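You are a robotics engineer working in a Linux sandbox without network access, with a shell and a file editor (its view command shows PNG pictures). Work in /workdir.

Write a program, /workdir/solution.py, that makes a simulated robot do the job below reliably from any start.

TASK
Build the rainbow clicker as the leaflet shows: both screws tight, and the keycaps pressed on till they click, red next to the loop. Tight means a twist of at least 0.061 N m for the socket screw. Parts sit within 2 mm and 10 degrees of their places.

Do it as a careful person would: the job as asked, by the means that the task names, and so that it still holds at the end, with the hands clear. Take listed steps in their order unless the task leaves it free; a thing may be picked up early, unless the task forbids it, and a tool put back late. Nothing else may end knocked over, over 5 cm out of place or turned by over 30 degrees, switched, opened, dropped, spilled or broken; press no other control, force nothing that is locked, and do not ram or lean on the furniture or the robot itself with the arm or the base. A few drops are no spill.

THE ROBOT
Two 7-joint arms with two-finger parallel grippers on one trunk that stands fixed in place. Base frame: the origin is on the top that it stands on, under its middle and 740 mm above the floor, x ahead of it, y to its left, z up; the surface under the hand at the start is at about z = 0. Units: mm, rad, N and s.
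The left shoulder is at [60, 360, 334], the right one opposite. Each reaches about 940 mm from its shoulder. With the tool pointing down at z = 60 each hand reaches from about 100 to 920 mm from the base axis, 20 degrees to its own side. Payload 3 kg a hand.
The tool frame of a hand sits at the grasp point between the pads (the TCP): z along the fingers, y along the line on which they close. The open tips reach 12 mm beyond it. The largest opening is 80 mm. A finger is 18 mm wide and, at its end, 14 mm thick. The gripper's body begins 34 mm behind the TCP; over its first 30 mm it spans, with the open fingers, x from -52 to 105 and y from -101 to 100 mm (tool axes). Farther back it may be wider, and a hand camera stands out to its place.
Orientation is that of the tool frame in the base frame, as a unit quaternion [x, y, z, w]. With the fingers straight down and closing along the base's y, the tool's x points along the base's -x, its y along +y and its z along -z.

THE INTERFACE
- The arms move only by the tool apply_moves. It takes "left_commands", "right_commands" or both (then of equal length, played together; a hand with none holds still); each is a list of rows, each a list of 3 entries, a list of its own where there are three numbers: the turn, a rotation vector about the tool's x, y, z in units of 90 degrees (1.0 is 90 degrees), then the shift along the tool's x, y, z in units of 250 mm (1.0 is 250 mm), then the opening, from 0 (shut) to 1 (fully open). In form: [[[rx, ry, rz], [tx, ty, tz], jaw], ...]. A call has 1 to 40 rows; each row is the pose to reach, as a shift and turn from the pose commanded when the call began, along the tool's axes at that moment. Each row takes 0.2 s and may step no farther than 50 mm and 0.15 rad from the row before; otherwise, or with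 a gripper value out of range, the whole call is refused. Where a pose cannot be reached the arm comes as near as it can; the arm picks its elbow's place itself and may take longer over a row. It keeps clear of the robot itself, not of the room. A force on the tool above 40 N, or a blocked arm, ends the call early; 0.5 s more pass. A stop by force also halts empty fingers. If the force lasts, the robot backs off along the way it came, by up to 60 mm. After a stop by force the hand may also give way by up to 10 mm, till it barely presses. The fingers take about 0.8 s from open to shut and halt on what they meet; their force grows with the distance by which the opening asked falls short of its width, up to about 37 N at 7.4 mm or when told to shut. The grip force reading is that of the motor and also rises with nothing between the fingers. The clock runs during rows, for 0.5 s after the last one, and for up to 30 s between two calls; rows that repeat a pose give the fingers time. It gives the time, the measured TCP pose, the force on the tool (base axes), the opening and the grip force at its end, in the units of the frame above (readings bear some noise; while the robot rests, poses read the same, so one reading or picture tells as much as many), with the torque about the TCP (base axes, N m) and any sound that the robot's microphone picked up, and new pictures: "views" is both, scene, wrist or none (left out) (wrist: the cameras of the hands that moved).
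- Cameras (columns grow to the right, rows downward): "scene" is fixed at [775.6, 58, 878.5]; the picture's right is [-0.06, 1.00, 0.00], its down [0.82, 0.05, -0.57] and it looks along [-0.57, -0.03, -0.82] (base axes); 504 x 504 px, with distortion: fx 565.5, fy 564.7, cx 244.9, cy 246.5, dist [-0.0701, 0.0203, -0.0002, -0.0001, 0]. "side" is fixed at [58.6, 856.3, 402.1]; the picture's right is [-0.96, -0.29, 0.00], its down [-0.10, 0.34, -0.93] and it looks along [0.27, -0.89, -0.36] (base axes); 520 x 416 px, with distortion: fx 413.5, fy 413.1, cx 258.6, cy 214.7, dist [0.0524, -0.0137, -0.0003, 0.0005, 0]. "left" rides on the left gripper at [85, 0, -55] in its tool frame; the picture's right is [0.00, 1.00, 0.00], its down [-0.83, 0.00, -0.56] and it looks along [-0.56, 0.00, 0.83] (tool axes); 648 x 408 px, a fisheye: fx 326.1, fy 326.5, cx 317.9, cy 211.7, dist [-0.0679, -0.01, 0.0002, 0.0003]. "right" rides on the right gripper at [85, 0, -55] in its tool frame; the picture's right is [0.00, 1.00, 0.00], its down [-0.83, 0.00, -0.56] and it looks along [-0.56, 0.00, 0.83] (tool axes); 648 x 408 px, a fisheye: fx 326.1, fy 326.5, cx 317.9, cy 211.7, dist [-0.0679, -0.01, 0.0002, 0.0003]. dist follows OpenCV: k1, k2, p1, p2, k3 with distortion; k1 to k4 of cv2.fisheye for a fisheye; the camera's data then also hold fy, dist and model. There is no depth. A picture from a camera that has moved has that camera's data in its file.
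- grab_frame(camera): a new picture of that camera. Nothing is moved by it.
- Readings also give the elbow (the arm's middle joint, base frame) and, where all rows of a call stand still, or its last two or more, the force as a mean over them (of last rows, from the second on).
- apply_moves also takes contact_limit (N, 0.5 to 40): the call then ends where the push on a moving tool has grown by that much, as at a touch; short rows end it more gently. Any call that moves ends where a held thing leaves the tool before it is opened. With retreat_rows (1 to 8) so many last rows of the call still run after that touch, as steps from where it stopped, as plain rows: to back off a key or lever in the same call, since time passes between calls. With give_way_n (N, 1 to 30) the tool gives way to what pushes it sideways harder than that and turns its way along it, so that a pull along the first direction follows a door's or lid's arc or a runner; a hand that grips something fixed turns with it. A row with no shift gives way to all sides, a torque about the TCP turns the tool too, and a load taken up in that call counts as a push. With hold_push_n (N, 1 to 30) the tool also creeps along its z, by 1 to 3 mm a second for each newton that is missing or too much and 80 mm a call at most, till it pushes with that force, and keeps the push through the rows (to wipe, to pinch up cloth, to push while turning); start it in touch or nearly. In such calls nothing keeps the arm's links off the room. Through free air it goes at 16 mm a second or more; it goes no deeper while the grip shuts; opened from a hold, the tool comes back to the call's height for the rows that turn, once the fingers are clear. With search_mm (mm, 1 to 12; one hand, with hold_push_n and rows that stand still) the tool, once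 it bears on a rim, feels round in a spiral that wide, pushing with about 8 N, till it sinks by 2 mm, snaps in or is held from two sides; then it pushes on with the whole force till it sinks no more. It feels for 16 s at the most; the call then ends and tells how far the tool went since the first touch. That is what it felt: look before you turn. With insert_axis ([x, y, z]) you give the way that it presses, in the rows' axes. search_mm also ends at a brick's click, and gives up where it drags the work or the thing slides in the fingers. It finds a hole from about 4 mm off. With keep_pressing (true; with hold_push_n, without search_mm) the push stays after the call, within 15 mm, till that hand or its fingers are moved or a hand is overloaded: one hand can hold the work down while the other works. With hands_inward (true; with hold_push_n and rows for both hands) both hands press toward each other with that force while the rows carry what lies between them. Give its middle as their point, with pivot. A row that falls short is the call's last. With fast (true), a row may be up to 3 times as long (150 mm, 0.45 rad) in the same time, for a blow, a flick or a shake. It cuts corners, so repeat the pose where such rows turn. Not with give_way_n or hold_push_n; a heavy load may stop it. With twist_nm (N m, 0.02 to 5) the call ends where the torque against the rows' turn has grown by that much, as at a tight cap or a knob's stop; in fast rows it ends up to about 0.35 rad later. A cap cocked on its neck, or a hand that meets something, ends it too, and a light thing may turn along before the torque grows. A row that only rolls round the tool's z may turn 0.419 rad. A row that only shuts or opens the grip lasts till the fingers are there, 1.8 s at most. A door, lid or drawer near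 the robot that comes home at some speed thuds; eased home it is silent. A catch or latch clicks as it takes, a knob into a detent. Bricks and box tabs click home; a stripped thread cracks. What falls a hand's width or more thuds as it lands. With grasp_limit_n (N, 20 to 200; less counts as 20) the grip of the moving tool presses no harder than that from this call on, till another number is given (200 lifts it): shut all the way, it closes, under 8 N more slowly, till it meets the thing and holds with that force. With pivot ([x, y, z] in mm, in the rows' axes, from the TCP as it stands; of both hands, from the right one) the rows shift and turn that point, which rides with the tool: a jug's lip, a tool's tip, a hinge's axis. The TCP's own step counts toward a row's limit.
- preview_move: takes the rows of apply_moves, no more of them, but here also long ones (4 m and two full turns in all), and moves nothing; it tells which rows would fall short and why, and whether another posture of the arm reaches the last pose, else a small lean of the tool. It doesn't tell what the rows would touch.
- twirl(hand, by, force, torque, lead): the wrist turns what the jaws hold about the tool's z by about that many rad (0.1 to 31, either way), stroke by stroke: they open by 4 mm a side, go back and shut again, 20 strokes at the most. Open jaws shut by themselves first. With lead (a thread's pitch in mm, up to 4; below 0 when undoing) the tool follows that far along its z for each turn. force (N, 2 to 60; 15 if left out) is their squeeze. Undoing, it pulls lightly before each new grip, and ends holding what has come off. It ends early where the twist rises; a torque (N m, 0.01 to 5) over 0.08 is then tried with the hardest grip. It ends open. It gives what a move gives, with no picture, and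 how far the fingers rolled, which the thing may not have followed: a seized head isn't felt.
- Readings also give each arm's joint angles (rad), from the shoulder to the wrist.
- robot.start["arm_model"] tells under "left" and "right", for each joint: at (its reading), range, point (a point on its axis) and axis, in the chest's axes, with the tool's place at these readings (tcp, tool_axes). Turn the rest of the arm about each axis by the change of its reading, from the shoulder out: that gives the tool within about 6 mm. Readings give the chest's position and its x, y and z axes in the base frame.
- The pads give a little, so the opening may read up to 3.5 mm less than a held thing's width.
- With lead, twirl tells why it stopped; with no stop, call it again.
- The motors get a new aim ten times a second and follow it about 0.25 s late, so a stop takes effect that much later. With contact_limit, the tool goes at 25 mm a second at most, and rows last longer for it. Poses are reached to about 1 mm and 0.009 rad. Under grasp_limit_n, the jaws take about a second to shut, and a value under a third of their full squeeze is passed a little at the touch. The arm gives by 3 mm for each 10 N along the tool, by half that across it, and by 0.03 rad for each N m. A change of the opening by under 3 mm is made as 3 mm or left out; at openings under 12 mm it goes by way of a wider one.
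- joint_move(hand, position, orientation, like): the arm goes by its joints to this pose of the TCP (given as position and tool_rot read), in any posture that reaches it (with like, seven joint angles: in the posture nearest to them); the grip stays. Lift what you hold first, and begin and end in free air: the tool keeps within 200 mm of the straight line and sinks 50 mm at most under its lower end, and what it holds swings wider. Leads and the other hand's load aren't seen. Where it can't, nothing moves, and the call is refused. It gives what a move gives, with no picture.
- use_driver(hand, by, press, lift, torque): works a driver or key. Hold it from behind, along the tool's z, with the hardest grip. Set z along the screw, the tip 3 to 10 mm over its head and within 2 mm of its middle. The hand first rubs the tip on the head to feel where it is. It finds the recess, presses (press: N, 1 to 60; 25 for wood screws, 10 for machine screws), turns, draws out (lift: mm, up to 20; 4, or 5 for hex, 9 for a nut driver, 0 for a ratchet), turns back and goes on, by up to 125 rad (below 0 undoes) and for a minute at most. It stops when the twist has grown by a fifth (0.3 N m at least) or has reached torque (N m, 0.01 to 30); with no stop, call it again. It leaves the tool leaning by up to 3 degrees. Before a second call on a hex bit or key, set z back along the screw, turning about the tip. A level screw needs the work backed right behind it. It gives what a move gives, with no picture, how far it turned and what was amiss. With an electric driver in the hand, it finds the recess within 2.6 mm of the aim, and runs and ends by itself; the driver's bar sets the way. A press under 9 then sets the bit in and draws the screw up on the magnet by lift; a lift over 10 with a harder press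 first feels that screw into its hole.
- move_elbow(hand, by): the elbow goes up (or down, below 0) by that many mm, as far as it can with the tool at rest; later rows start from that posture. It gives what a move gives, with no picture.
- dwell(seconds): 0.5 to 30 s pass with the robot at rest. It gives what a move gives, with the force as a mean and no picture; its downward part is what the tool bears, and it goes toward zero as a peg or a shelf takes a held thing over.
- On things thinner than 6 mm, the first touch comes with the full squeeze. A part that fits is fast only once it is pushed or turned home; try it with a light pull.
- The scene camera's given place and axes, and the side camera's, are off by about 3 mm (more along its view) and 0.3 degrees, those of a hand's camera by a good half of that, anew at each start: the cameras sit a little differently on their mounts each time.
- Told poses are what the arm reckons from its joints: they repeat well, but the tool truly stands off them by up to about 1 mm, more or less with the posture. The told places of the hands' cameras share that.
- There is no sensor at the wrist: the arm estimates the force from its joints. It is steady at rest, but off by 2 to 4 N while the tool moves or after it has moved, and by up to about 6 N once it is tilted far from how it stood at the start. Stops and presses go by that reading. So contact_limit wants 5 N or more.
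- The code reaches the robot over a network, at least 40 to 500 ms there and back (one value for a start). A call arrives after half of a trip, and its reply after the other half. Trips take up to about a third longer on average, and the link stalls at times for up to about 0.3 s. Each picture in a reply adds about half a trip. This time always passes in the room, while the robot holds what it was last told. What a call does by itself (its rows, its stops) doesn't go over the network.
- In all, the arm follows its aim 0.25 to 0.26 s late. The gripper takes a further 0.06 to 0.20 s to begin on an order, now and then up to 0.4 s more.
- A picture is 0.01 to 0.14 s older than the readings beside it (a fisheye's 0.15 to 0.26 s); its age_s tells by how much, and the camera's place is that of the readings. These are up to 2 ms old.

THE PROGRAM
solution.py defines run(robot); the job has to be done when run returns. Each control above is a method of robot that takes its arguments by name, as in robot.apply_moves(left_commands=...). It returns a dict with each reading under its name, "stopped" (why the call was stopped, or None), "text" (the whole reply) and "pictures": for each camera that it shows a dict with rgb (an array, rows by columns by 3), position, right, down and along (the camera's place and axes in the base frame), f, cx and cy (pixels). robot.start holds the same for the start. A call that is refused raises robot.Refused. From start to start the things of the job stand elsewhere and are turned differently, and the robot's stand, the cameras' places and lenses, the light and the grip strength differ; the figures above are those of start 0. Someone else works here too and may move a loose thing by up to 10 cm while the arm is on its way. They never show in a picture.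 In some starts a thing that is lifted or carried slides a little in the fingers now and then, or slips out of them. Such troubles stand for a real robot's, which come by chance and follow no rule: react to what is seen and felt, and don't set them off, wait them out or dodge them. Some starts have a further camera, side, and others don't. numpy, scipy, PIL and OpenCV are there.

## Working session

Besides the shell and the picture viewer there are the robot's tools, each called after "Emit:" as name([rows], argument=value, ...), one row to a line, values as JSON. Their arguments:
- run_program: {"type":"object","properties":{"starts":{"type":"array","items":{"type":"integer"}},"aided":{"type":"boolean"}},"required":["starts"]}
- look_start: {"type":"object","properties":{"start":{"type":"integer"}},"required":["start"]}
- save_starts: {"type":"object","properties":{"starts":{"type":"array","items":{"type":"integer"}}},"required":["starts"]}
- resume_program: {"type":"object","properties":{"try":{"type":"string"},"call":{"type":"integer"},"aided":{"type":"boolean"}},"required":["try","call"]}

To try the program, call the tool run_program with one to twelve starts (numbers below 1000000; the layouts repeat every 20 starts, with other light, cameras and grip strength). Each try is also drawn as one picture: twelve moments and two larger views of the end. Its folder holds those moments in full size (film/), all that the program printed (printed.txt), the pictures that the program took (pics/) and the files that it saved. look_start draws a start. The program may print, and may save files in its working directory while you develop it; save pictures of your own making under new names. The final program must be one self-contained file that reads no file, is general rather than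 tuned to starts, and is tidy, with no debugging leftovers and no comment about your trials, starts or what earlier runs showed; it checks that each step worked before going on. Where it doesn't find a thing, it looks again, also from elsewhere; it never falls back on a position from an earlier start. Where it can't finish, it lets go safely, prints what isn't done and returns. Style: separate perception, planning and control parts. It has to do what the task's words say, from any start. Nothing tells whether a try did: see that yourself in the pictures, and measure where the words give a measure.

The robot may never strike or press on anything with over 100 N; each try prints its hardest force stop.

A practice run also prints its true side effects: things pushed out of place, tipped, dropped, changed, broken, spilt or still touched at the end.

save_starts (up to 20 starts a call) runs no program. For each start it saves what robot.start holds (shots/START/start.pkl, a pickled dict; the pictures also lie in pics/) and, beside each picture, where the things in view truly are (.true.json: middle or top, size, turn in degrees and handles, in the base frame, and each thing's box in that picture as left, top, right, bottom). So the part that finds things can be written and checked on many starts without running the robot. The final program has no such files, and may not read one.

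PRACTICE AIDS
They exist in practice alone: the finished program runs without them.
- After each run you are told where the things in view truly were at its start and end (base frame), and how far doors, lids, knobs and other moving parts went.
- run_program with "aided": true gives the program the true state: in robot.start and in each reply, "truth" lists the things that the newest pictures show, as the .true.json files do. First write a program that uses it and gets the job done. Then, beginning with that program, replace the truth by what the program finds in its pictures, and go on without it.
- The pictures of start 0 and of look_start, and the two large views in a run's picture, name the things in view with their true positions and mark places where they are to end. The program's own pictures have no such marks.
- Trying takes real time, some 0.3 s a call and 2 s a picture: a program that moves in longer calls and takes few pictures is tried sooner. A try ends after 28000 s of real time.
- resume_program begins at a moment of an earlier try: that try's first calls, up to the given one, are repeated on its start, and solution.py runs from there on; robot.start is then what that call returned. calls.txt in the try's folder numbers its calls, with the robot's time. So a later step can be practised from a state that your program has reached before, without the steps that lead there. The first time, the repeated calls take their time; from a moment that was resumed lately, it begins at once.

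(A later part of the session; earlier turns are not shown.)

```bash
cd /workdir && cat src/8_steps.py
```

```text
# ======================================================================================
# The job: taking parts and putting them down
# ======================================================================================

class Handler(Scout):
    """Takes parts, measures how they sit in the fingers, and puts them down."""

    def __init__(self, robot):
        super().__init__(robot)
        self.fees = {}

    @property
    def loaded(self):
        """The arm that holds a part, if any."""
        return next((arm for arm in self.arms.values() if arm.load), None)

    def fetch(self, kind, tasks):
        """Takes a part in the hold that its tasks need, laying it down on the way if it lies badly."""
        self.fees = self.handling.fees(kind, tasks)
        if self.loaded:
            if self.loaded.load.chances > 0:
                return self.loaded
            self.put_down(self.loaded)
        if not self.fees:
            raise NoWay(f"neither hand can bring the {kind.name} to its place")
        for _ in range(5):
            part = self.locate(kind)
            try:
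                grasps = self.handling.final_grasps(part, self.fees) if part.ready else []
                option, arm = self.pilot.take(grasps, f"take the {kind.name}", 110 if kind in STOCK else np.inf)
            except NoWay:
                if part.ready and kind not in STOCK:
                    raise
                self.shift(part)
            else:
                self.pick(part, option, arm)
                part.chances = 2
                return arm
        raise Setback(f"cannot get the {kind.name} to lie well")

    def shift(self, part):
        """Takes a part in any hold and puts it down where it lies better."""
        grasps, part.backing = self.handling.interim_grasps(part), 0.7 * part.backing
        for _ in range(6):
            try:
                option, arm = self.pilot.take(list(itertools.islice(grasps, 20)), f"get at the {part.kind.name}")
            except NoWay:
                continue
            self.pick(part, option, arm)
            return self.put_down(arm)
        raise NoWay(f"cannot get at the {part.kind.name}")

    def pick(self, part, option, arm):
        kind, (above, grasp) = part.kind, option.poses
        view = arm.look()
        seen, score = refit([view], kind, part.pose)
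        if view.sees(part.place) and score < kind.convincing / 2:
            self.handling.failures.append(grasp)
            raise Setback(f"the {kind.name} is no longer where it was")
        if part.ready and grasp.R[2, 2] < -0.99 and kind.faces:
            above, grasp, part.pose = (seen @ part.pose.inverse @ pose for pose in (above, grasp, part.pose))
        arm.move(above)
        arm.settle(grasp)
        if kind is SCREW and part.flat:
            arm.press(2.5)
            part.pose = part.pose.shifted(UP * np.clip(arm.lowest - self.world.floor(part.place), -1.5, 1.5))
            arm.nudge(0.5 * UP)
        arm.grip(0.0)
        part.backing, part.measured, part.flat, part.chances = 2.0, False, False, 0
        if not 2.5 < arm.width < option.opening - 3:
            self.handling.failures.append(grasp)
            raise Setback(f"missed the {kind.name}")
        arm.load, part.held = part, squeezed(kind, arm.pose.inverse @ part.pose)
        arm.move(above, reach=10)

    def put_down(self, arm):
        """Frees a hand: the screwdriver goes back in its holder, the plate on its rest, the others on a free spot."""
        part = arm.load
        if part.kind is DRIVER:
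            return self.stow(arm)
        if part.kind is TOP_PLATE:
            options = self.handling.homings(self.world.kit @ Pose(PLATE_REST), 30, arm.hand, part)
        else:
            options = self.handling.releases(arm.hand, part, round(arm.width), self.fees)
        option, _ = self.pilot.take(options, f"lay the {part.kind.name} down")
        arm.settle(option.poses[1].shifted(3 * UP), tolerance=1.5)
        arm.press(4)
        return self.let_go(arm)

    def stow(self, arm):
        """Stands the screwdriver in its holder."""
        driver, holder = arm.load, self.world.holder
        option, _ = self.pilot.take(self.handling.homings(holder, HOLDER_HEIGHT + 22, arm.hand, driver), "the holder")
        view = arm.look()
        self.measure_hold(driver, [view])
        seen = align([view], HOLDER, sweep([view], HOLDER, holder, 9), LEVEL)
        if edge_share([view], HOLDER, seen) > 0.55:
            holder = seen
        self.feel_in(arm, Pose(holder.p, option.poses[1].R @ driver.held.R) @ driver.held.inverse, HOLDER_HEIGHT, 1.5)
        self.let_go(arm, rise=50)
        driver.flat = True

    def let_go(self, arm, rise=28.0):
        part, arm.load = arm.load, None
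        part.pose, part.held = arm.pose @ part.held, None
        arm.grip(max(arm.width + 9, 16))
        arm.nudge(UP * rise)
        return part

    def measure_hold(self, part, views):
        """Measures a held part in the last of some views, and rules it out of them all."""
        kind, held = part.kind, fit_hold(views[-1], part.kind, part.held)
        if held is None:
            raise BadHold(f"the {kind.name} has slid in the fingers")
        part.held = held
        for view in views:
            view.cover(kind.boxes(view.tool @ part.held, 0.5))

    def feel_in(self, arm, tool, depth, spread):
        """Lowers the held part by `depth` into its seat, trying a little aside where it meets the rim."""
        mouth = tool.p[2] + depth
        for offset in np.vstack([np.zeros(3), ring(spread, 0, 4)[[0, 2, 1, 3]], ring(2 * spread, 0, 2), square(2 * spread, 0)]):
            arm.settle(tool.shifted(tool.levelled().R @ offset + UP * (depth + 1.5)))
            for level in sorted({mouth - min(depth, 3), tool.p[2]}, reverse=True):
                arm.press(arm.pose.p[2] - level + 1)
                if arm.pose.p[2] > level + 1.4:
                    break
            else:
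                return
            arm.nudge(UP * (mouth + 2 - arm.pose.p[2]))
        self.handling.failures.append(tool)
        raise Setback(f"the {arm.load.kind.name} does not go in")

    def recover(self, setback):
        """Gets the hands off the table after a setback, and takes note of what they have lost."""
        for arm in self.arms.values():
            if arm.load and arm.width > 2:
                if arm.load.chances > 0 and isinstance(setback, NoWay):
                    self.handling.handicaps[arm.hand] += 100
                arm.load.chances -= 2 if isinstance(setback, (BadHold, NoWay)) else 1
                arm.nudge(UP * 15)
            elif arm.load:
                part = self.let_go(arm, rise=15)
                part.pose = part.kind.standing(part.pose, self.world.floor(part.place))
            elif arm.pose.p[2] < 150:
                if arm.opening == 0:
                    arm.grip(max(arm.width + 8, 14))
                arm.nudge(UP * 30)


# ======================================================================================
# The job: the steps of the leaflet
# ======================================================================================

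# Heights above the top of the case.
SWITCH_SEAT, CAP_SEAT = -5.0, 11.0
LOOSE_SCREW, TIGHT_SCREW = -0.3, -4.5
SOCKET_DEPTH = 3.5
DRIVEN_TIP = TIGHT_SCREW + 16.8 - SOCKET_DEPTH
# The least twist that the arm can tell from its own friction, well above what makes a screw tight (N m).
FIRM_TWIST = 0.25


class Job(Handler):
    """Builds the clicker step by step, checking each step."""

    def measure_case(self, views):
        shape = clicker_shape(self.world.parts, self.world.surface)
        case = align(views, shape, sweep(views, shape, self.world.case), LEVEL, (2, 2, 1.5))
        if edge_share(views, shape, case) < 0.35:
            raise Setback("the case is not where it was")
        self.world.move_case(case)

    def aim(self, arm, tasks, asides=(0,)):
        """Brings the held part over its task and measures both there; gives the tool's poses for the task."""
        part = arm.load
        option, _ = self.pilot.take(tasks(arm.hand, part), f"bring the {part.kind.name} to its place")
        seats = [self.world.case.inverse @ pose @ part.held for pose in option.poses[1:]]
        views = []
        for aside in asides:
            if aside:
                arm.move(option.poses[0] @ Pose([0, aside, 0]))
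            views.append(arm.look())
        self.measure_hold(part, views)
        self.measure_case(views)
        return [self.world.case @ seat @ part.held.inverse for seat in seats]

    def sits(self, views, kind, seat):
        """Whether the views show a part of this kind in a seat."""
        pose = self.world.case @ seat
        if kind is TOP_PLATE:
            seen, score = refit(views, kind, pose)
        else:
            shape = Shape(standing_out(kind, BASE, self.world.surface - seat.p[2]), pitch=kind.shape.pitch)
            seen = align(views, shape, pose, LEVEL)
            score = agreement(views, shape, seen)[0]
        return score > 0.7 * kind.convincing and norm(seen.p - pose.p) < 2

    def confirm(self, arm, seat):
        """Lets go of the held part and checks by eye that it sits in its seat."""
        part = self.let_go(arm)
        views = [arm.look()]
        while not self.sits(views[-1:], part.kind, seat):
            if len(views) == 4:
                raise Setback(f"the {part.kind.name} does not sit in its place")
            views.append(self.view(self.handling.looks(part.place, views, [part]), f"the {part.kind.name}"))
        part.seat, part.pose = seat, self.world.case @ seat
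        self.note(part.kind, [])

    def insert_switch(self, x):
        seat = Pose([x, 0, SWITCH_SEAT])
        tasks = partial(self.handling.placings, seat, 28)
        arm = self.fetch(SWITCH, tasks)
        self.feel_in(arm, *self.aim(arm, tasks), depth=5, spread=1.2)
        self.confirm(arm, seat)

    def mount_plate(self):
        seat = Pose(UP * PLATE_SEAT)
        tasks = partial(self.handling.placings, seat, 26)
        arm = self.fetch(TOP_PLATE, tasks)
        tool, = self.aim(arm, tasks, (-45, 45))
        arm.move(tool.shifted(UP * 20))
        self.feel_in(arm, tool, depth=5, spread=1.2)
        self.confirm(arm, seat)

    def insert_screw(self, x):
        tasks = partial(self.handling.placings, Pose([x, 0, PLATE_SEAT]), 12)
        arm = self.fetch(SCREW, tasks)
        tool, = self.aim(arm, tasks, (10,))
        arm.move(tool.shifted(UP * 12))
        self.feel_in(arm, tool.shifted(-UP * 3), depth=3, spread=0.7)
        self.confirm(arm, Pose([x, 0, LOOSE_SCREW]))

    def stroke(self, arm, start, angle):
        """Sets the driver in, turns it and comes back. Gives the tip's height and whether the twist got firm."""
        tip = arm.load.held.p
        arm.settle(start, tolerance=0.5)
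        arm.nudge(-UP * 7.5, pace=2.5)
        stopped = arm.spin(tip, angle, pace=0.28, twist_nm=FIRM_TWIST)
        if stopped and "twist" not in stopped and "torque" not in stopped:
            raise Setback(f"the {arm.hand} arm was stopped: {stopped}")
        height = self.world.case.inverse(arm.pose(tip))[2]
        if stopped:
            arm.spin(tip, -0.12)
        arm.nudge(UP * 8, pace=4)
        arm.spin(tip, -((start.yaw - arm.pose.yaw + 0.5) % (2 * np.pi) - 0.5))
        return height, bool(stopped)

    def tighten(self, x):
        """Turns a screw till it is down and has twice in a row stopped the driver."""
        tasks = partial(self.handling.strokes, [x, 0, DRIVEN_TIP])
        screw, = [part for part in self.world.parts if part.kind is SCREW and part.seat.p[0] == x]
        arm = self.fetch(DRIVER, tasks)
        poses = self.aim(arm, tasks)
        heights, firm = [DRIVEN_TIP + screw.seat.p[2] - TIGHT_SCREW], 0
        while firm < 2:
            start = poses[0].shifted(UP * (max(heights[-1], DRIVEN_TIP) + 5 - DRIVEN_TIP))
            height, stopped = self.stroke(arm, start, (len(poses) - 1) * STROKE_STEP)
            heights.append(height)
            firm = (firm + 1) * (stopped and height < DRIVEN_TIP + 1.8)
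            patience = 16 // (len(poses) - 1)
            if not firm and len(heights) > patience + 1 and heights[-1 - patience] - height < 0.7:
                self.handling.failures.append(poses[0])
                raise Setback("the screw does not turn")
        screw.seat = Pose([x, 0, TIGHT_SCREW])
        arm.load.chances = 2
        arm.nudge(UP * 20)

    def return_driver(self):
        if self.loaded:
            self.stow(self.loaded)
        for _ in range(3):
            driver = self.locate(DRIVER)
            if driver.ready:
                return
            self.shift(driver)
        raise Setback("the screwdriver does not stay in its holder")

    def fit_cap(self, kind):
        seat = Pose([-self.loop_side * POCKETS[CAPS.index(kind)], 0, CAP_SEAT])
        tasks = partial(self.handling.placings, seat, 24)
        arm = self.fetch(kind, tasks)
        tool, = self.aim(arm, tasks)
        clicks = arm.clicks
        self.feel_in(arm, tool, depth=3, spread=1.0)
        if arm.clicks == clicks and not arm.press_till_click():
            raise Setback(f"the {kind.name} does not click")
        self.confirm(arm, seat)

    def steps(self):
        yield "finding the kit", self.learn_table
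        for number, x in enumerate(POCKETS, 1):
            yield f"putting in switch {number}", partial(self.insert_switch, x)
        yield "putting on the top plate", self.mount_plate
        for number, x in enumerate(SCREW_HOLES, 1):
            yield f"putting in screw {number}", partial(self.insert_screw, x)
        for number, x in enumerate(SCREW_HOLES, 1):
            yield f"tightening screw {number}", partial(self.tighten, x)
        yield "putting the screwdriver back", self.return_driver
        for kind in CAPS:
            yield f"pressing on the {kind.name}", partial(self.fit_cap, kind)

    def attempt(self, step, patience=14):
        """Does a step, trying anew after each setback as long as the patience lasts."""
        if self.handling:
            self.handling.handicaps = dict.fromkeys(HANDS, 0)
        while True:
            try:
                return step()
            except Setback as setback:
                self.recover(setback)
                patience -= setback.weight
                if patience <= 0:
                    raise

    def withdraw(self):
        """Puts down whatever is still held and takes the hands clear."""
        if self.loaded:
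            self.put_down(self.loaded)
        if self.pilot:
            self.pilot.park()

    def build(self):
        steps = list(self.steps())
        try:
            while steps:
                self.attempt(steps[0][1])
                steps.pop(0)
            print("The clicker is built.")
        except Setback as setback:
            print(f"Gave up: {setback}. Not done: {', '.join(name for name, _ in steps)}.")
        try:
            self.attempt(self.withdraw, patience=6)
        except Setback as setback:
            print(f"The hands are not clear: {setback}.")


def run(robot):
    Job(robot).build()
```

```bash
cd /workdir && cat dev/hooks.py dev/sm.py dev/rs.py dev/off.py dev/ed.py build.sh; ls runs | tail -5; ls runs/027* | head -30
```

```text
# ---- practice hooks
import pickle, time, sys, traceback
np.set_printoptions(precision=2, suppress=True, linewidth=200)
_log = open('log.txt', 'w'); _S = dict(t=0., n=0, truth=None, t0=time.time(), job=None)
def log(*a): print(f"{_S['t']:6.1f}", *[round(float(x), 2) if isinstance(x, (float, np.floating)) else x for x in a], file=_log, flush=True)
def P(p): return f"{p.p.round(2)} y{p.yaw/DEG:.1f} t{p.tilt/DEG:.1f}" if p else None
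def hook(cls, name):
    def deco(f):
        g = getattr(cls, name) if cls else globals()[name]
        w = lambda *a, **k: f(g, *a, **k)
        setattr(cls, name, w) if cls else globals().__setitem__(name, w)
    return deco
@hook(Arm, 'play')
def _(f, s, *a, **k):
    r = f(s, *a, **k); _S['t'] = s.reply['time_s']
    if r or s.reply.get('heard'): log('   STOP' if r else '   HEARD', s.hand, r and r.split('hand): ')[-1].split('; the comm')[0], s.reply.get('heard'), s.reading('contact_force'), s.width)
    return r
@hook(Arm, 'look')
def _(f, s):
    if _S['t'] - _S.get('begun', 1e9) > 420: raise TimeoutError
    v = f(s); v.n = _S['n']; _S['n'] += 1; v.truth = _S['truth'] = s.reply.get('truth'); w = _S['job'].world
    pickle.dump(dict(pic=v.picture, hand=s.hand, p=s.pose.p, R=s.pose.R, width=s.width, mount=s.mount, gains=s.gains, truth=v.truth, t=_S['t'],
                     kit=w and (w.kit.p, w.kit.R), case=w and (w.case.p, w.case.R), q=s.joints, held=s.load and (s.load.kind.name, s.load.held.p, s.load.held.R)), open(f'v{v.n:03d}.pkl', 'wb'))
    return v
@hook(Arm, 'can_pass')
def _(f, s, poses):
    g = s.robot.preview_move; box = []
    class Spy:
        Refused = s.robot.Refused
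        def preview_move(_, **k):
            try: box.append(g(**k))
            except Exception as e: box.append(dict(text=repr(e))); raise
            return box[-1]
    real = s.robot; s.robot = Spy()
    try: r = f(s, poses)
    finally: s.robot = real
    if not r: log('   preview no', s.hand, P(poses[-1]), len(poses[::-(len(poses) // 20 + 1)]), box[-1]['text'].split('(', 1)[-1][:90].replace('\n', ' ').replace('the arm would meet the ', ''))
    return r
@hook(Arm, 'change_posture')
def _(f, s, target, q):
    q0 = s.joints; r = f(s, target, q); _S['t'] = s.reply['time_s']; log('   posture', s.hand, r, q0, q, s.joints); return r
@hook(Pilot, 'take')
def _(f, s, options, what, *x):
    t = time.process_time(); o, a = f(s, options, what, *x); t = time.process_time() - t
    if not what.startswith(('see the kit', 'park', 'see the table')) or t > 3: log('  take', what, o.hand, f'c{o.cost:.0f}', P(o.poses[-1]), a.joints.round(1), f'cpu{t:.1f}')
    return o, a
@hook(Scout, '__init__')
def _(f, s, robot): f(s, robot); _S['job'] = s
_old = Setback.__init__
def _new(s, *a): _old(s, *a); log('SETBACK', *a, f"v{_S['n']-1}")
Setback.__init__ = _new
def T(kind, place):
    nm = {'switch': 'key switch', 'screw': 'socket screw', 'screwdriver': 'hex screwdriver', 'top plate': 'top plate'}.get(kind.name, 'keycap')
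    ts = [t for t in _S['truth'] or [] if t['name'] == nm]
    if not ts: return ''
    t = min(ts, key=lambda t: norm(place - t['centre'])); return f"TRUE {(t['centre'] - place).round(1)} y{t['yaw']} t{t['tilt']}"
def C(kind, pose): return pose(UP * (kind.corners[:, 2].max() + kind.corners[:, 2].min()) / 2)
@hook(None, 'fit_part')
def _(f, views, kind, place, world):
    r = f(views, kind, place, world); log('  fit', kind.name, [v.n for v in views], P(r[0]), f's{r[1]:.2f}', r[2], T(kind, C(kind, r[0]))); return r
@hook(Scout, 'learn_table')
def _(f, s):
    f(s); log('kit', P(s.world.kit), ' '.join(f'{p.kind.name[:3]}{p.place[:2].round()}{p.backing:.2f}' for p in s.world.parts))
_last = {}
@hook(None, 'align')
def _(f, views, shape, pose, *a, **k):
    r = f(views, shape, pose, *a, **k); fr = sys._getframe(2).f_code.co_name
    fr = sys._getframe(3).f_code.co_name if fr == 'refit' else fr
    if fr not in ('fit_part', 'examine', '<listcomp>', 'fit_plate'):
        kind = next((k for k in [SWITCH, SCREW, TOP_PLATE, DRIVER] + CAPS if k.shape is shape), None)
        log('   ', fr, f'v{views[-1].n}', 'd', ((r.p - pose.p) @ views[-1].tool.levelled().R), (pose.twist_to(r)[3:] / DEG).round(1), f'ag{agreement(views, shape, r)[0]:.2f} es{edge_share(views, shape, r):.2f}', T(kind, C(kind, r)) if kind else '')
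        pickle.dump((views[-1].n, fr, shape.solids, shape.marks, shape.pitch, r.p, r.R), open('fits.pkl', 'ab'))
    return r
@hook(Arm, 'press')
def _(f, s, depth):
    z = s.pose.p[2]; r = f(s, depth); log('    press', depth, 'went', z - s.pose.p[2], 'to', s.pose.p[2] - _S['job'].world.kit.p[2], s.reading('contact_force'), s.width); return r
@hook(Arm, 'grip')
def _(f, s, o):
    f(s, o)
    if o == 0: log('    grip', s.width, s.reading('contact_force'), s.reading('finger_force'))
KINDS = {k.name: k for k in [SWITCH, SCREW, TOP_PLATE, DRIVER] + CAPS}
def enc(x):
    if isinstance(x, Kind): return ('K', x.name)
    if isinstance(x, (Pose, Box, Part, World)): return ('O', type(x).__name__, {k: enc(v) for k, v in vars(x).items()})
    return [enc(v) for v in x] if isinstance(x, list) else x
def dec(x):
    if isinstance(x, tuple) and x[0] == 'K': return KINDS[x[1]]
    if isinstance(x, tuple) and x[0] == 'O': o = object.__new__(globals()[x[1]]); vars(o).update({k: dec(v) for k, v in x[2].items()}); return o
    return [dec(v) for v in x] if isinstance(x, list) else x
@hook(Job, 'attempt')
def _(f, s, step, **k):
    n = _S['step'] = _S.get('step', -1) + 1; arg = getattr(step, 'args', [''])[-1]
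    _S['t'] = max(a.reply['time_s'] for a in s.arms.values())
    log('STEP', n, getattr(step, 'func', step).__name__, getattr(arg, 'name', arg), f"real {time.time() - _S['t0']:.0f}")
    if s.world: pickle.dump(dict(step=n, t=_S['t'], world=enc(s.world), loop=s.loop_side, active=s.pilot.active, arms={h: (a.mount, a.gains, a.opening, bool(a.load)) for h, a in s.arms.items()}), open(f's{n}.pkl', 'wb'))
    _S['begun'] = _S['t']
    try: return f(s, step, **k)
    except Exception as e:
        log('GIVEUP', repr(e)); _S['begun'] = 1e9; _S['bad'] = _S.get('bad', 0) + 1; print('GIVEUP', n)
        if not isinstance(e, (Setback, TimeoutError)): log(traceback.format_exc())
        if _S['bad'] > 2: raise SystemExit
        for _ in range(3):
            with suppress(Setback):
                s.recover(None)
                if s.loaded: s.put_down(s.loaded)
                break
RESUME = None
@hook(Job, 'steps')
def _(f, s):
    steps = list(f(s))
    if RESUME:
        d = pickle.loads(RESUME[0]); s.world = dec(d['world']); s.loop_side = d['loop']; s.surveys = 1; _S['step'] = d['step'] - 1
        pl = Planner(s.chains, s.world); s.handling, s.pilot = Handling(pl), Pilot(s.arms, pl, d['active'])
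        for h, (m, g, o, l) in d['arms'].items():
            a = s.arms[h]; a.mount, a.gains, a.opening = m, g, o; a.load = next(p for p in s.world.parts if p.held) if l else None
        steps = steps[d['step']:RESUME[1]]
    return steps
@hook(None, 'run')
def _(f, robot):
    try: f(robot)
    except BaseException as e: log(traceback.format_exc()); print('CRASH', repr(e)[:150])
@hook(Scout, 'feel_case')
def _(f, s, hand):
    r = f(s, hand); log('  felt', hand, r, 'case z', s.world.case.p[2]); return r
@hook(None, 'loop_side')
def _(f, views, case):
    log('  loop', [round(edge_share(views, LOOP, case @ Pose([111 * side, 0, 0])), 2) for side in (-1, 1)]); return f(views, case)
@hook(Arm, 'spin')
def _(f, s, tip, angle, **k):
    c = _S['job'].world.case; a = c.inverse(s.pose(tip)); F = s.reading('contact_force'); y = s.pose.yaw; t = s.twist
    r = f(s, tip, angle, **k)
    if angle > -0.2: log('    spin', a.round(1), F, '->', c.inverse(s.pose(tip)).round(1), s.reading('contact_force'), 'tw', t, s.twist, 'by', (y - s.pose.yaw + .5) % 6.283 - .5)
    return r
@hook(Arm, 'raise_elbow')
def _(f, s):
    q = s.joints; f(s); log('   elbow', q, s.joints)
# summary of runs: sm.py 023
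import sys,glob,re
for d in sorted(glob.glob(f'/workdir/runs/{sys.argv[1]}*'),key=lambda d:int(d.split('start')[1])):
    out=[];
    for l in open(d+'/log.txt'):
        w=l.split()
        if len(w)>2 and w[1]=='STEP': out.append(f'|{w[2]}'+(f'@{float(w[0]):.0f}' if w[2] in('1','7','10','13','19') else ''))
        elif 'SETBACK' in l and 'way to take' not in l:
            m=l.split('SETBACK')[1].strip();m=re.sub(r'the \w+ arm was stopped: stopped in row \d+ \(\w+ hand\): ','',m);m=re.sub(r'\(the readings.*?\)|; the commanded.*one|the force on the tool passed its limit|the ','',m);(out.append(f'[{m}]') if not any(o.startswith('['+m.rsplit(' v',1)[0]) for o in out[max([i for i,o in enumerate(out) if o[0]=='|']+[0]):]) else out.append('+'))
        elif 'take get at' in l: out.append('g')
        elif 'GIVEUP' in l: out.append('GIVEUP')
        elif 'Error' in l: out.append(l.strip()[:100])
    print(d.split('_')[1],''.join(out))
# usage: rs.py try step [end]  -> builds solution.py for resuming, prints the call number
import sys,pickle,os
d='/workdir/runs/'+sys.argv[1];raw=open(f'{d}/s{sys.argv[2]}.pkl','rb').read();t=pickle.loads(raw)['t']
open('/tmp/resume.py','w').write(f'RESUME=({raw!r},{sys.argv[3] if len(sys.argv)>3 else None})\n')
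os.system('/workdir/build.sh dev/hooks.py /tmp/resume.py '+' '.join(sys.argv[4:]))
L=[l.split() for l in open(d+'/calls.txt') if l[0].isdigit()]
print(t,[l for l in L if abs(float(l[1])-t)<.3])
exec(open('/workdir/dev/dv.py').read())
sys.path.insert(0,'/workdir/dev')
from census import census
def chains(s=0):
    st=pickle.load(open(f'/workdir/shots/{s}/start.pkl','rb'))
    chest=Pose(st["chest position"],turn(turn_vector(np.transpose(st["chest axes"]))))
    return {h:Chain(st["arm_model"][h],chest) for h in HANDS}
KINDS={k.name:k for k in [SWITCH,SCREW,TOP_PLATE,DRIVER]+CAPS}
def dec(x):
    if isinstance(x,tuple) and x[0]=='K': return KINDS[x[1]]
    if isinstance(x,tuple) and x[0]=='O': o=object.__new__(globals()[x[1]]); vars(o).update({k:dec(v) for k,v in x[2].items()}); return o
    return [dec(v) for v in x] if isinstance(x,list) else x
def P(p): return f"{p.p.round()} y{p.yaw/DEG:.0f} t{p.tilt/DEG:.0f}" if p else None
def synth(s):
    T=census()[s];by=lambda n:[t for t in T if n in t['name']]
    d=by('top plate')[0];kit=Pose([*d['centre'][:2],d['centre'][2]+3],leaning(d['yaw']*DEG))@Pose(-PLATE_REST);tb=kit.p[2]-8
    L=by('leaflet');lf=Pose([*kit([0,270,0])[:2],tb],leaning(0,LEAFLET_LEAN))
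    if L:
        R=leaning(wrap(L[0]['yaw']*DEG,np.pi/2),LEAFLET_LEAN);lf=Pose(np.array(L[0]['centre'])-R[:,2]*152,R)
    cl=[Box(Pose([*t['centre'][:2],0]),(-90,-90,tb),(90,90,70),3) for t in by('shirt')][:2]
    w=World(kit,lf,cl);w.parts=[Part(TOP_PLATE,kit@Pose(PLATE_REST),measured=True,flat=True),Part(DRIVER,w.holder,measured=True,flat=True)]
    for nm,ks in(('key switch',[SWITCH]*6),('socket screw',[SCREW]*2),('keycap',CAPS)):
        for t,k in zip(by(nm),ks):
            c=np.array(t['centre']);mid=UP*(k.corners[:,2].max()/2);best=[]
            for h in np.arange(0,360,90 if t['tilt'] in(0,80,100,123,92) else 15):
                R=leaning((t['yaw']+h)*DEG,t['tilt']*DEG,-h*DEG);p=Pose(c-R@mid,R)
                best.append((min(0,Boxes(w.floors+w.fixtures).gap(Boxes(k.boxes(BASE)),p)+1.5),-h,p))
            p=max(best,key=lambda b:b[:2])[2];flat=min(abs(t['tilt']-r) for r in k.rests)<2
            if flat: p=k.standing(p,w.floor(c))
            w.parts.append(Part(k,p,1,True,flat))
    return w,Handling(Planner(chains(s),w))
import glob
def rep(old,new,count=1):
    hits=[f for f in glob.glob('/workdir/src/*.py') if old in open(f).read()]
    assert len(hits)==1,(len(hits),old[:80])
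    s=open(hits[0]).read();assert count==0 or s.count(old)==count,(s.count(old),old[:80]);open(hits[0],'w').write(s.replace(old,new))
def span(start,end,new):
    """replace from start up to (not including) end"""
    hits=[f for f in glob.glob('/workdir/src/*.py') if start in open(f).read()]
    assert len(hits)==1,(len(hits),start)
    s=open(hits[0]).read();assert s.count(start)==1,start;a=s.index(start);b=s.index(end,a+len(start)) if end else len(s);open(hits[0],'w').write(s[:a]+new+s[b:])
#!/bin/bash
# usage: build.sh [extra dev files]
cd /workdir; cat src/*.py "$@" > solution.py; python -m py_compile solution.py && wc -l solution.py
027_start16
027_start18
027_start19
027_start6
027_start9
runs/027_start0:
calls.txt
film
film.png
fits.pkl
log.txt
pics
printed.txt
s1.pkl
s2.pkl
s3.pkl
s4.pkl
s5.pkl
solution.py
v000.pkl
v001.pkl
v002.pkl
v003.pkl
v004.pkl
v005.pkl
v006.pkl
v007.pkl
v008.pkl
v009.pkl
v010.pkl
v011.pkl
v012.pkl
v013.pkl
v014.pkl
v015.pkl
```

```bash
cd /workdir && python dev/sm.py 027 | cut -c1-900; for s in 6 12 16 19; do echo == $s; ls runs/027_start$s | head -5; tail -3 runs/027_start$s/log.txt | cut -c1-200; done; free -g; df -h /workdir | tail -1
```

```text
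start0 |0|1@119|2|3g[found no way to lay switch down v32]+[found no way to bring switch to its place v35][found no way to park v37][right arm cannot get out of way v37]++++++++++++GIVEUP|4[found no way to bring switch to its place v52][found no way to park v54][right arm cannot get out of way v54]++++++++++++++++++++++GIVEUP|5[found no way to bring switch to its place v79][found no way to park v81][right arm cannot get out of way v81]++++++++++++++++++++++GIVEUP
start1 |0|1@112|2|3[found no way to park v27]|4|5[found no way to park v39]ggggg[cannot get switch to lie well v52]gggg+gGIVEUP|6gg|7@916|8g[held thing left tool v87]|9g|10@1189[found no way to park v103][left arm cannot get out of way v103]++++++++++++++++++++++++++GIVEUP|11[found no way to park v103][left arm cannot get out of way v103]++++++++++++++++++++++++++GIVEUP
start6 |0
start9 |0|1@120|2|3|4[found no way to park v34]|5[found no way to park v37]|6[found no way to park v42]g|7@792|8[found no way to park v58]g|9g|10@1117[screw does not turn v83]+[ at 40 N  v85][right arm fell short v86]++++[ at 41 N  v91][screwdriver does not go in v92]GIVEUP+|11GIVEUP|12GIVEUPif _S['t'] - _S.get('begun', 1e9) > 420: raise TimeoutErrorTimeoutError
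start10 |0[found no way to park v17]|1@126ggg[found no way to park v28][right arm cannot get out of way v28]|2g|3g|4g[held thing left tool v52]g+|5g[switch is no longer where it was v63]g|6g[switch is no longer where it was v94]GIVEUP|7@1170[held thing left tool v148]|8[found no way to park v156]|9g|10@1507[screw does not turn v177]+[screwdriver does not go in v179]+GIVEUP++|11gg[case is not where it was v247]+GIVEUPif _S['t'] - _S.get('begun', 1e9) > 420: raise TimeoutErrorTimeoutError
start12 |0[found no way to touch case v17]
start13 |0[found no way to touch case v17]|1@90|2|3[found no way to bring switch to its place v30]|4|5|6[neither hand can bring switch to its place v45]++++++GIVEUP|7@411|8g|9g|10@673[held thing left tool v74]g[found no way to holder v79]++++++GIVEUP+++|11[found no way to holder v79]++++++GIVEUP
start16 |0[found no way to park v17]
start18 |0|1@128g|2[held thing left tool v28][neither hand can bring switch to its place v28]++++++GIVEUP|3|4g|5[found no way to bring switch to its place v46]|6g|7@754|8|9g|10@1020[ at 40 N  v85]|11[found no way to bring screwdriver to its place v86][screw does not turn v91]+GIVEUP[screwdriver does not go in v93]++|12[left arm fell short v95][found no way to get at screwdriver v105]+++++[cannot get at screwdriver v105]++++++++++++++++++++++++++++++++++++++++++GIVEUP
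start19 |0[found no way to park v17]
== 6
log.txt
pics
printed.txt
solution.py
v000.pkl
  70.7   take touch the case left c0 [197.82 -14.99  34.72] y83.3 t180.0 [ 0.5  0.3  0.6  2.7 -0.6  0.3 -0. ] cpu0.0
  74.8     press 6 went 3.5 to 27.68 [ 1.6 -0.2  6.2] 12.5
  77.2   felt left -0.15 case z 22.92
== 12
log.txt
pics
printed.txt
solution.py
v000.pkl
  93.7   take touch the case right c0 [210.44 147.73  33.79] y-88.3 t180.0 [ 0.7  0.5  0.6  2.2 -0.6  0.5  0.1] cpu0.1
  99.1     press 6 went 1.4 to 28.71 [ 1.  -0.3  1.9] 12.4
 100.5   felt right 0.86 case z 21.99
== 16
log.txt
pics
printed.txt
solution.py
v000.pkl
 100.0   take touch the case right c0 [255.75  46.41  30.44] y-89.4 t180.0 [ 0.5  0.4  0.5  2.5 -0.6  0.3 -0.1] cpu0.1
 104.0     press 6 went 2.4 to 28.66 [ 1.7 -0.2  5.8] 11.3
 105.4   felt right 0.77 case z 18.64
== 19
log.txt
pics
printed.txt
solution.py
v000.pkl
 100.0   take touch the case right c0 [236.62  18.94  28.42] y-94.7 t180.0 [-0.8 -0.6  2.2  2.5  1.1  0.5 -1.1] cpu0.1
 104.3     press 6 went 2.4 to 28.58 [-1.4 -3.   2.7] 11.8
 105.7   felt right 0.72 case z 16.62
               total        used        free      shared  buff/cache   available
Mem:               3           0           2           0           0           3
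Swap:              0           0           0
/dev/vda        252G  5.2G   76G   7% /
```

```bash
cd /workdir && awk '/STEP 10/,/STEP 13/' runs/027_start9/log.txt | cut -c1-220 | head -90
```

```text
1116.6 STEP 10 tighten -94.0 real 1611
1131.5    posture left True [ 0.44 -0.85 -0.69  2.37 -0.5   1.5  -0.03] [-0.51 -0.61  0.    2.4   0.    1.35 -0.51] [-0.51 -0.61  0.    2.4  -0.    1.35 -0.52]
1135.0   take see the screwdriver right c3 [ 405.53 -214.1   134.27] y180.0 t180.0 [-0.2 -0.1  0.7  2.8  0.1  0.4  0.3] cpu0.1
1140.2   take see the screwdriver right c4 [ 430.53 -156.47   89.45] y-90.0 t120.0 [ 0.1  0.7  0.7  2.1 -0.9  1.7 -0.1] cpu0.1
1145.1   take take the screwdriver right c0 [ 385.21 -214.14   89.27] y-89.6 t180.0 [-0.1 -0.2  0.6  2.9  0.2  0.4 -1.3] cpu0.1
1146.3     pick v82 d [-1.   -0.24  0.  ] [ 0.  0. -7.] ag0.49 es0.47 TRUE [ 0.  -0.8 -0.8] y-91.0 t0
1156.1     grip 23.8 [-0.1 -0.6  1.5] 38.2
1163.8   take bring the screwdriver to its place right c25 [254.59 116.69 114.41] y135.0 t180.0 [ 0.3  0.4  0.8  2.3 -0.5  0.6 -1.9] cpu0.9
1165.0     fit_hold v83 d [ 1.55 -0.04  2.67] [ 0.4  0.6 -0.1] ag0.66 es0.69 TRUE [-0.8 -0.3 -2.9] y14.0 t0
1165.0     measure_case v83 d [-0.08  0.19 -0.  ] [0.  0.  0.1] ag0.71 es0.80 
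1175.8     spin [-94.3   0.1  18. ] [ 1.6 -3.3 22.5] -> [-94.7   1.   17.7] [ 2.9 -1.9 19.2] tw 0.0 0.0 by 4.19
1190.2     spin [-94.6   0.2  17.6] [-1.5 -0.7 11. ] -> [-94.4   0.5  15.5] [1.9 0.  4.4] tw -0.03 -0.03 by 4.19
1207.2     spin [-94.5  -0.3  15.5] [ 0.6 -1.3  6.1] -> [-94.4   0.3  14.8] [ 0.6 -1.3  6. ] tw 0.04 -0.15 by 4.18
1223.1    STOP right the torque grew by the amount asked None [-0.7 -0.2  1.4] 23.4
1223.1     spin [-94.5  -0.1  14.9] [ 0.7 -1.3  7.1] -> [-95.1   0.9  14.5] [-0.7 -0.2  1.4] tw -0.14 0.1 by 1.67
1224.3     spin [-95.1   0.9  14.5] [-0.7 -0.2  1.4] -> [-95.1   0.8  14.5] [-0.3  0.8  1.1] tw 0.1 -0.13 by -0.12
1240.5     spin [-94.9   0.7  16.3] [-1.2 -0.3 10.8] -> [-94.8   0.9  15.8] [ 3.  -0.9  6.8] tw 0.02 -0.06 by 4.19
1250.5    STOP right the torque grew by the amount asked None [-0.7  0.5  2.2] 23.4
1250.5     spin [-94.4   0.1  15.8] [-0.3 -1.5  6.5] -> [-94.7  -0.   15.7] [-0.7  0.5  2.2] tw -0.14 0.03 by 0.71
1251.7     spin [-94.7  -0.   15.7] [-0.7  0.5  2.2] -> [-94.6   0.1  15.7] [ 0.  -0.6  1. ] tw 0.03 0.03 by -0.11
1254.8 SETBACK the screw does not turn v83
1264.8   take bring the screwdriver to its place right c25 [255.92 114.17 111.71] y165.1 t179.3 [ 0.5  0.3  0.7  2.4 -0.4  0.6 -2.5] cpu0.3
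1266.0     fit_hold v84 d [0.13 0.06 0.22] [-0.2  0.1 -0.1] ag0.70 es0.79 TRUE [-0.5 -0.6 -2.4] y45.0 t1
1266.0     fit_hold v84 d [0.21 0.06 0.  ] [-0.2 -0.2  0. ] ag0.70 es0.79 TRUE [-0.4 -0.5 -2.2] y45.0 t1
1266.0     measure_case v84 d [-0.1  -0.28 -0.  ] [ 0.  0. -0.] ag0.68 es0.82 
1278.2     spin [-94.6   0.4  15.8] [-1.1 -1.1 13.1] -> [-95.    1.3  15.1] [ 0.8 -1.6  9.9] tw -0.11 -0.12 by 4.19
1295.4     spin [-94.8   0.5  15.2] [ 0.9 -1.7  8.5] -> [-94.4   0.3  12.9] [2.6 0.  3.2] tw -0.04 -0.06 by 4.19
1308.5     spin [-94.3   0.1  13. ] [-0.2 -1.4  6.5] -> [-94.5   0.4  12.5] [ 0.5 -0.9  4.8] tw 0.12 -0.12 by 4.19
1320.7     spin [-94.3   0.3  12.6] [-0.4  0.1  4.6] -> [-94.4   0.7  11.7] [-0.1 -1.1  7.4] tw 0.06 -0.03 by 4.19
1333.2    STOP right the torque grew by the amount asked None [1.2 0.8 2. ] 23.4
1333.2     spin [-94.5   0.6  11.6] [0.2 0.2 5.7] -> [-94.4   1.5  11.5] [1.2 0.8 2. ] tw 0.04 -0.06 by 4.0
1334.4     spin [-94.4   1.5  11.5] [1.2 0.8 2. ] -> [-94.4   1.4  11.5] [1.5 0.3 1.2] tw -0.06 -0.07 by -0.11
1344.7    STOP right the torque grew by the amount asked None [-0.7 -0.4  2.1] 23.4
1344.7     spin [-94.5   1.1  13.2] [ 1.6 -1.7 10.4] -> [-94.4   0.4  11.5] [-0.7 -0.4  2.1] tw -0.01 -0.11 by 1.11
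1345.9     spin [-94.4   0.4  11.5] [-0.7 -0.4  2.1] -> [-94.7   0.5  11.5] [-0.6 -0.1  0.3] tw -0.11 -0.08 by -0.12
1354.6    STOP right the torque grew by the amount asked None [-0.6 -0.2  1.2] 23.4
1354.6     spin [-94.2   0.6  11.5] [0.4 0.9 6.8] -> [-94.6   0.4  11.4] [-0.6 -0.2  1.2] tw 0.01 -0.08 by 0.26
1355.8     spin [-94.6   0.4  11.4] [-0.6 -0.2  1.2] -> [-94.7   0.4  11.4] [-0.2 -1.2  0.8] tw -0.08 -0.04 by -0.12
1358.6     spin [-94.5   0.4  19.6] [-0.1  0.  -0.3] -> [-94.2   0.5  19.1] [ 0.1 -1.3 -1. ] tw 0.03 0.03 by -0.14
1367.5    STOP right the torque grew by the amount asked None [ 1.1 -0.9  0. ] 23.4
1367.5     spin [-94.8   0.7  13. ] [ 0.2 -2.6  8.4] -> [-94.7   0.5  11.3] [ 1.1 -0.9  0. ] tw 0.1 0.04 by 0.5
1368.7     spin [-94.7   0.5  11.3] [ 1.1 -0.9  0. ] -> [-94.6   0.6  11.3] [-0.5 -1.3  0.9] tw 0.04 -0.02 by -0.12
1371.6 SETBACK the screw does not turn v84
1385.8   take the holder right c-9 [ 386.12 -211.4    86.91] y-90.6 t179.3 [ 0.2 -0.2  0.2  2.8  0.1  0.5 -1.2] cpu0.0
1386.9     fit_hold v85 d [ 9.99 -0.02 16.49] [-0.2 -2.5 -0. ] ag0.22 es0.52 TRUE [ -0.4   8.4 -19.3] y-90.0 t1
1386.9     stow v85 d [-0.48 -0.03 -0.  ] [ 0.   0.  -0.1] ag0.17 es0.89 
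1390.1    STOP right the force on the tool passed its limit at 40 N (the readings are from after the stop) None [ 0.7 -0.3  0.8] 23.4
1390.1 SETBACK the right arm was stopped: stopped in row 8 (right hand): the force on the tool passed its limit at 40 N (the readings are from after the stop); the commanded pose is now the measured one v85
1398.7   take the holder right c-9 [ 386.04 -204.34   70.89] y-90.6 t178.1 [ 0.3 -0.1  0.2  2.9  0.1  0.4 -1.2] cpu0.0
1399.9     fit_hold v86 d [ 4.85 -0.82 -0.5 ] [-0.8 -4.3 -0.1] ag0.29 es0.52 TRUE [ -0.6   7.7 -16.2] y-90.0 t3
1399.9     stow v86 d [-0.24  0.12 -0.  ] [ 0.   0.  -1.9] ag0.12 es0.82 
1402.5 SETBACK the right arm fell short v86
1411.2   take the holder right c-9 [ 385.88 -204.59   72.3 ] y-90.4 t173.7 [ 0.3 -0.1  0.2  2.9  0.3  0.3 -1.4] cpu0.0
1412.4     fit_hold v87 d [ 0.99 -0.69 -3.72] [-0.4 -4.7 -0.1] ag0.32 es0.55 TRUE [ -0.1   3.1 -10.6] y-90.0 t2
1412.4     stow v87 d [-0.42 -0.03 -0.  ] [ 0.   0.  -1.5] ag0.18 es0.75 
1414.8 SETBACK the right arm fell short v87
1425.0   take the holder right c-9 [ 385.95 -209.49   76.65] y-90.3 t169.1 [ 0.4 -0.1  0.1  2.9  0.6  0.3 -1.6] cpu0.0
1426.2     fit_hold v88 d [3.06 0.07 3.66] [-0.1 -2.6  0. ] ag0.35 es0.56 TRUE [  0.4   4.6 -13.6] y-90.0 t3
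1426.2     stow v88 d [-0.1   0.24 -0.  ] [-0.   0.   0.2] ag0.14 es0.48 
1428.8 SETBACK the right arm fell short v88
1437.8   take the holder right c-9 [ 385.76 -209.62   73.26] y-90.2 t166.4 [ 0.4 -0.1  0.1  2.9  0.7  0.3 -1.7] cpu0.0
1438.9     fit_hold v89 d [ 1.65 -0.03  2.1 ] [ 0.2  0.7 -0. ] ag0.31 es0.58 TRUE [  0.2   7.3 -15.2] y-90.0 t5
1438.9     stow v89 d [-0.38 -0.2  -0.  ] [ 0.   0.  -0.3] ag0.21 es0.65 
1441.5    STOP right the force on the tool passed its limit at 40 N (the readings are from after the stop) None [ 0.4 -0.7  1.7] 23.4
1441.5 SETBACK the right arm was stopped: stopped in row 6 (right hand): the force on the tool passed its limit at 40 N (the readings are from after the stop); the commanded pose is now the measured one v89
1450.4   take the holder right c-9 [ 386.09 -207.13   71.08] y-90.3 t167.2 [ 0.4 -0.1  0.1  2.9  0.7  0.3 -1.7] cpu0.0
1451.6     fit_hold v90 d [ 0.5  -0.08  0.85] [-0.2  1.6  0. ] ag0.28 es0.59 TRUE [ -0.    8.8 -15.7] y-90.0 t4
1451.6     fit_hold v90 d [-0.14 -0.09  0.  ] [-0.2  0.2 -0. ] ag0.28 es0.58 TRUE [ -0.    6.9 -14.9] y-90.0 t4
1451.6     stow v90 d [-0.12  0.15 -0.  ] [-0.   0.  -1.4] ag0.17 es0.59 
1454.1 SETBACK the right arm fell short v90
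1462.5   take the holder right c-9 [ 386.18 -207.27   71.08] y-90.3 t167.2 [ 0.4 -0.1  0.1  2.9  0.7  0.3 -1.7] cpu0.0
1463.7     fit_hold v91 d [1.6  0.01 2.28] [ 0.1 -0.8  0. ] ag0.28 es0.57 TRUE [  0.2   7.5 -16.2] y-90.0 t4
1463.7     stow v91 d [-0.46  0.15 -0.  ] [-0.   0.  -0.8] ag0.15 es0.53 
1466.3    STOP right the force on the tool passed its limit at 41 N (the readings are from after the stop) None [ 0.6 -1.5  0.4] 23.4
1466.3 SETBACK the right arm was stopped: stopped in row 6 (right hand): the force on the tool passed its limit at 41 N (the readings are from after the stop); the commanded pose is now the measured one v91
1475.0   take the holder right c-9 [ 386.23 -206.56   68.91] y-90.3 t166.4 [ 0.4 -0.1  0.   2.9  0.7  0.3 -1.8] cpu0.0
1476.2     fit_hold v92 d [0.87 0.2  1.72] [-0.1 -3.1 -0. ] ag0.29 es0.53 TRUE [  0.4   6.6 -17.5] y-90.0 t5
1476.2     fit_hold v92 d [-0.65  0.17  0.  ] [-0.1  0.1  0. ] ag0.28 es0.57 TRUE [  0.4   8.  -15.9] y-90.0 t5
1476.2     stow v92 d [-0.38 -0.12 -0.  ] [ 0.   0.  -0.1] ag0.13 es0.59 
1485.5     press 5.69 went 5.3 to 95.03 [-1.3  4.6  3.4] 23.4
1488.5    STOP right the force on the tool changed by as much as was asked None [-0.8  1.4  1.6] 23.4
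1488.5     press 31.39 went 15.5 to 79.53 [-0.8  1.4  1.6] 23.4
1493.3     press 5.29 went 5.3 to 94.63 [-0.1 -0.9  0.7] 23.4
1496.3    STOP right the force on the tool changed by as much as was asked None [-0.3 -1.2  0.8] 23.4
1496.3     press 30.99 went 15.5 to 79.13 [-0.3 -1.2  0.8] 23.4
1506.5     press 5.59 went 5.8 to 94.43 [ 0.7 -0.5  1.1] 23.4
1509.5    STOP right the force on the tool changed by as much as was asked None [-0.3  0.2  0.4] 23.4
1509.5     press 30.79 went 15.5 to 78.93 [-0.3  0.2  0.4] 23.4
1519.2     press 4.79 went 4.2 to 95.23 [-0.1  0.1  0.7] 23.4
1522.3    STOP right the force on the tool changed by as much as was asked None [-0.2 -1.   1.4] 23.4
```

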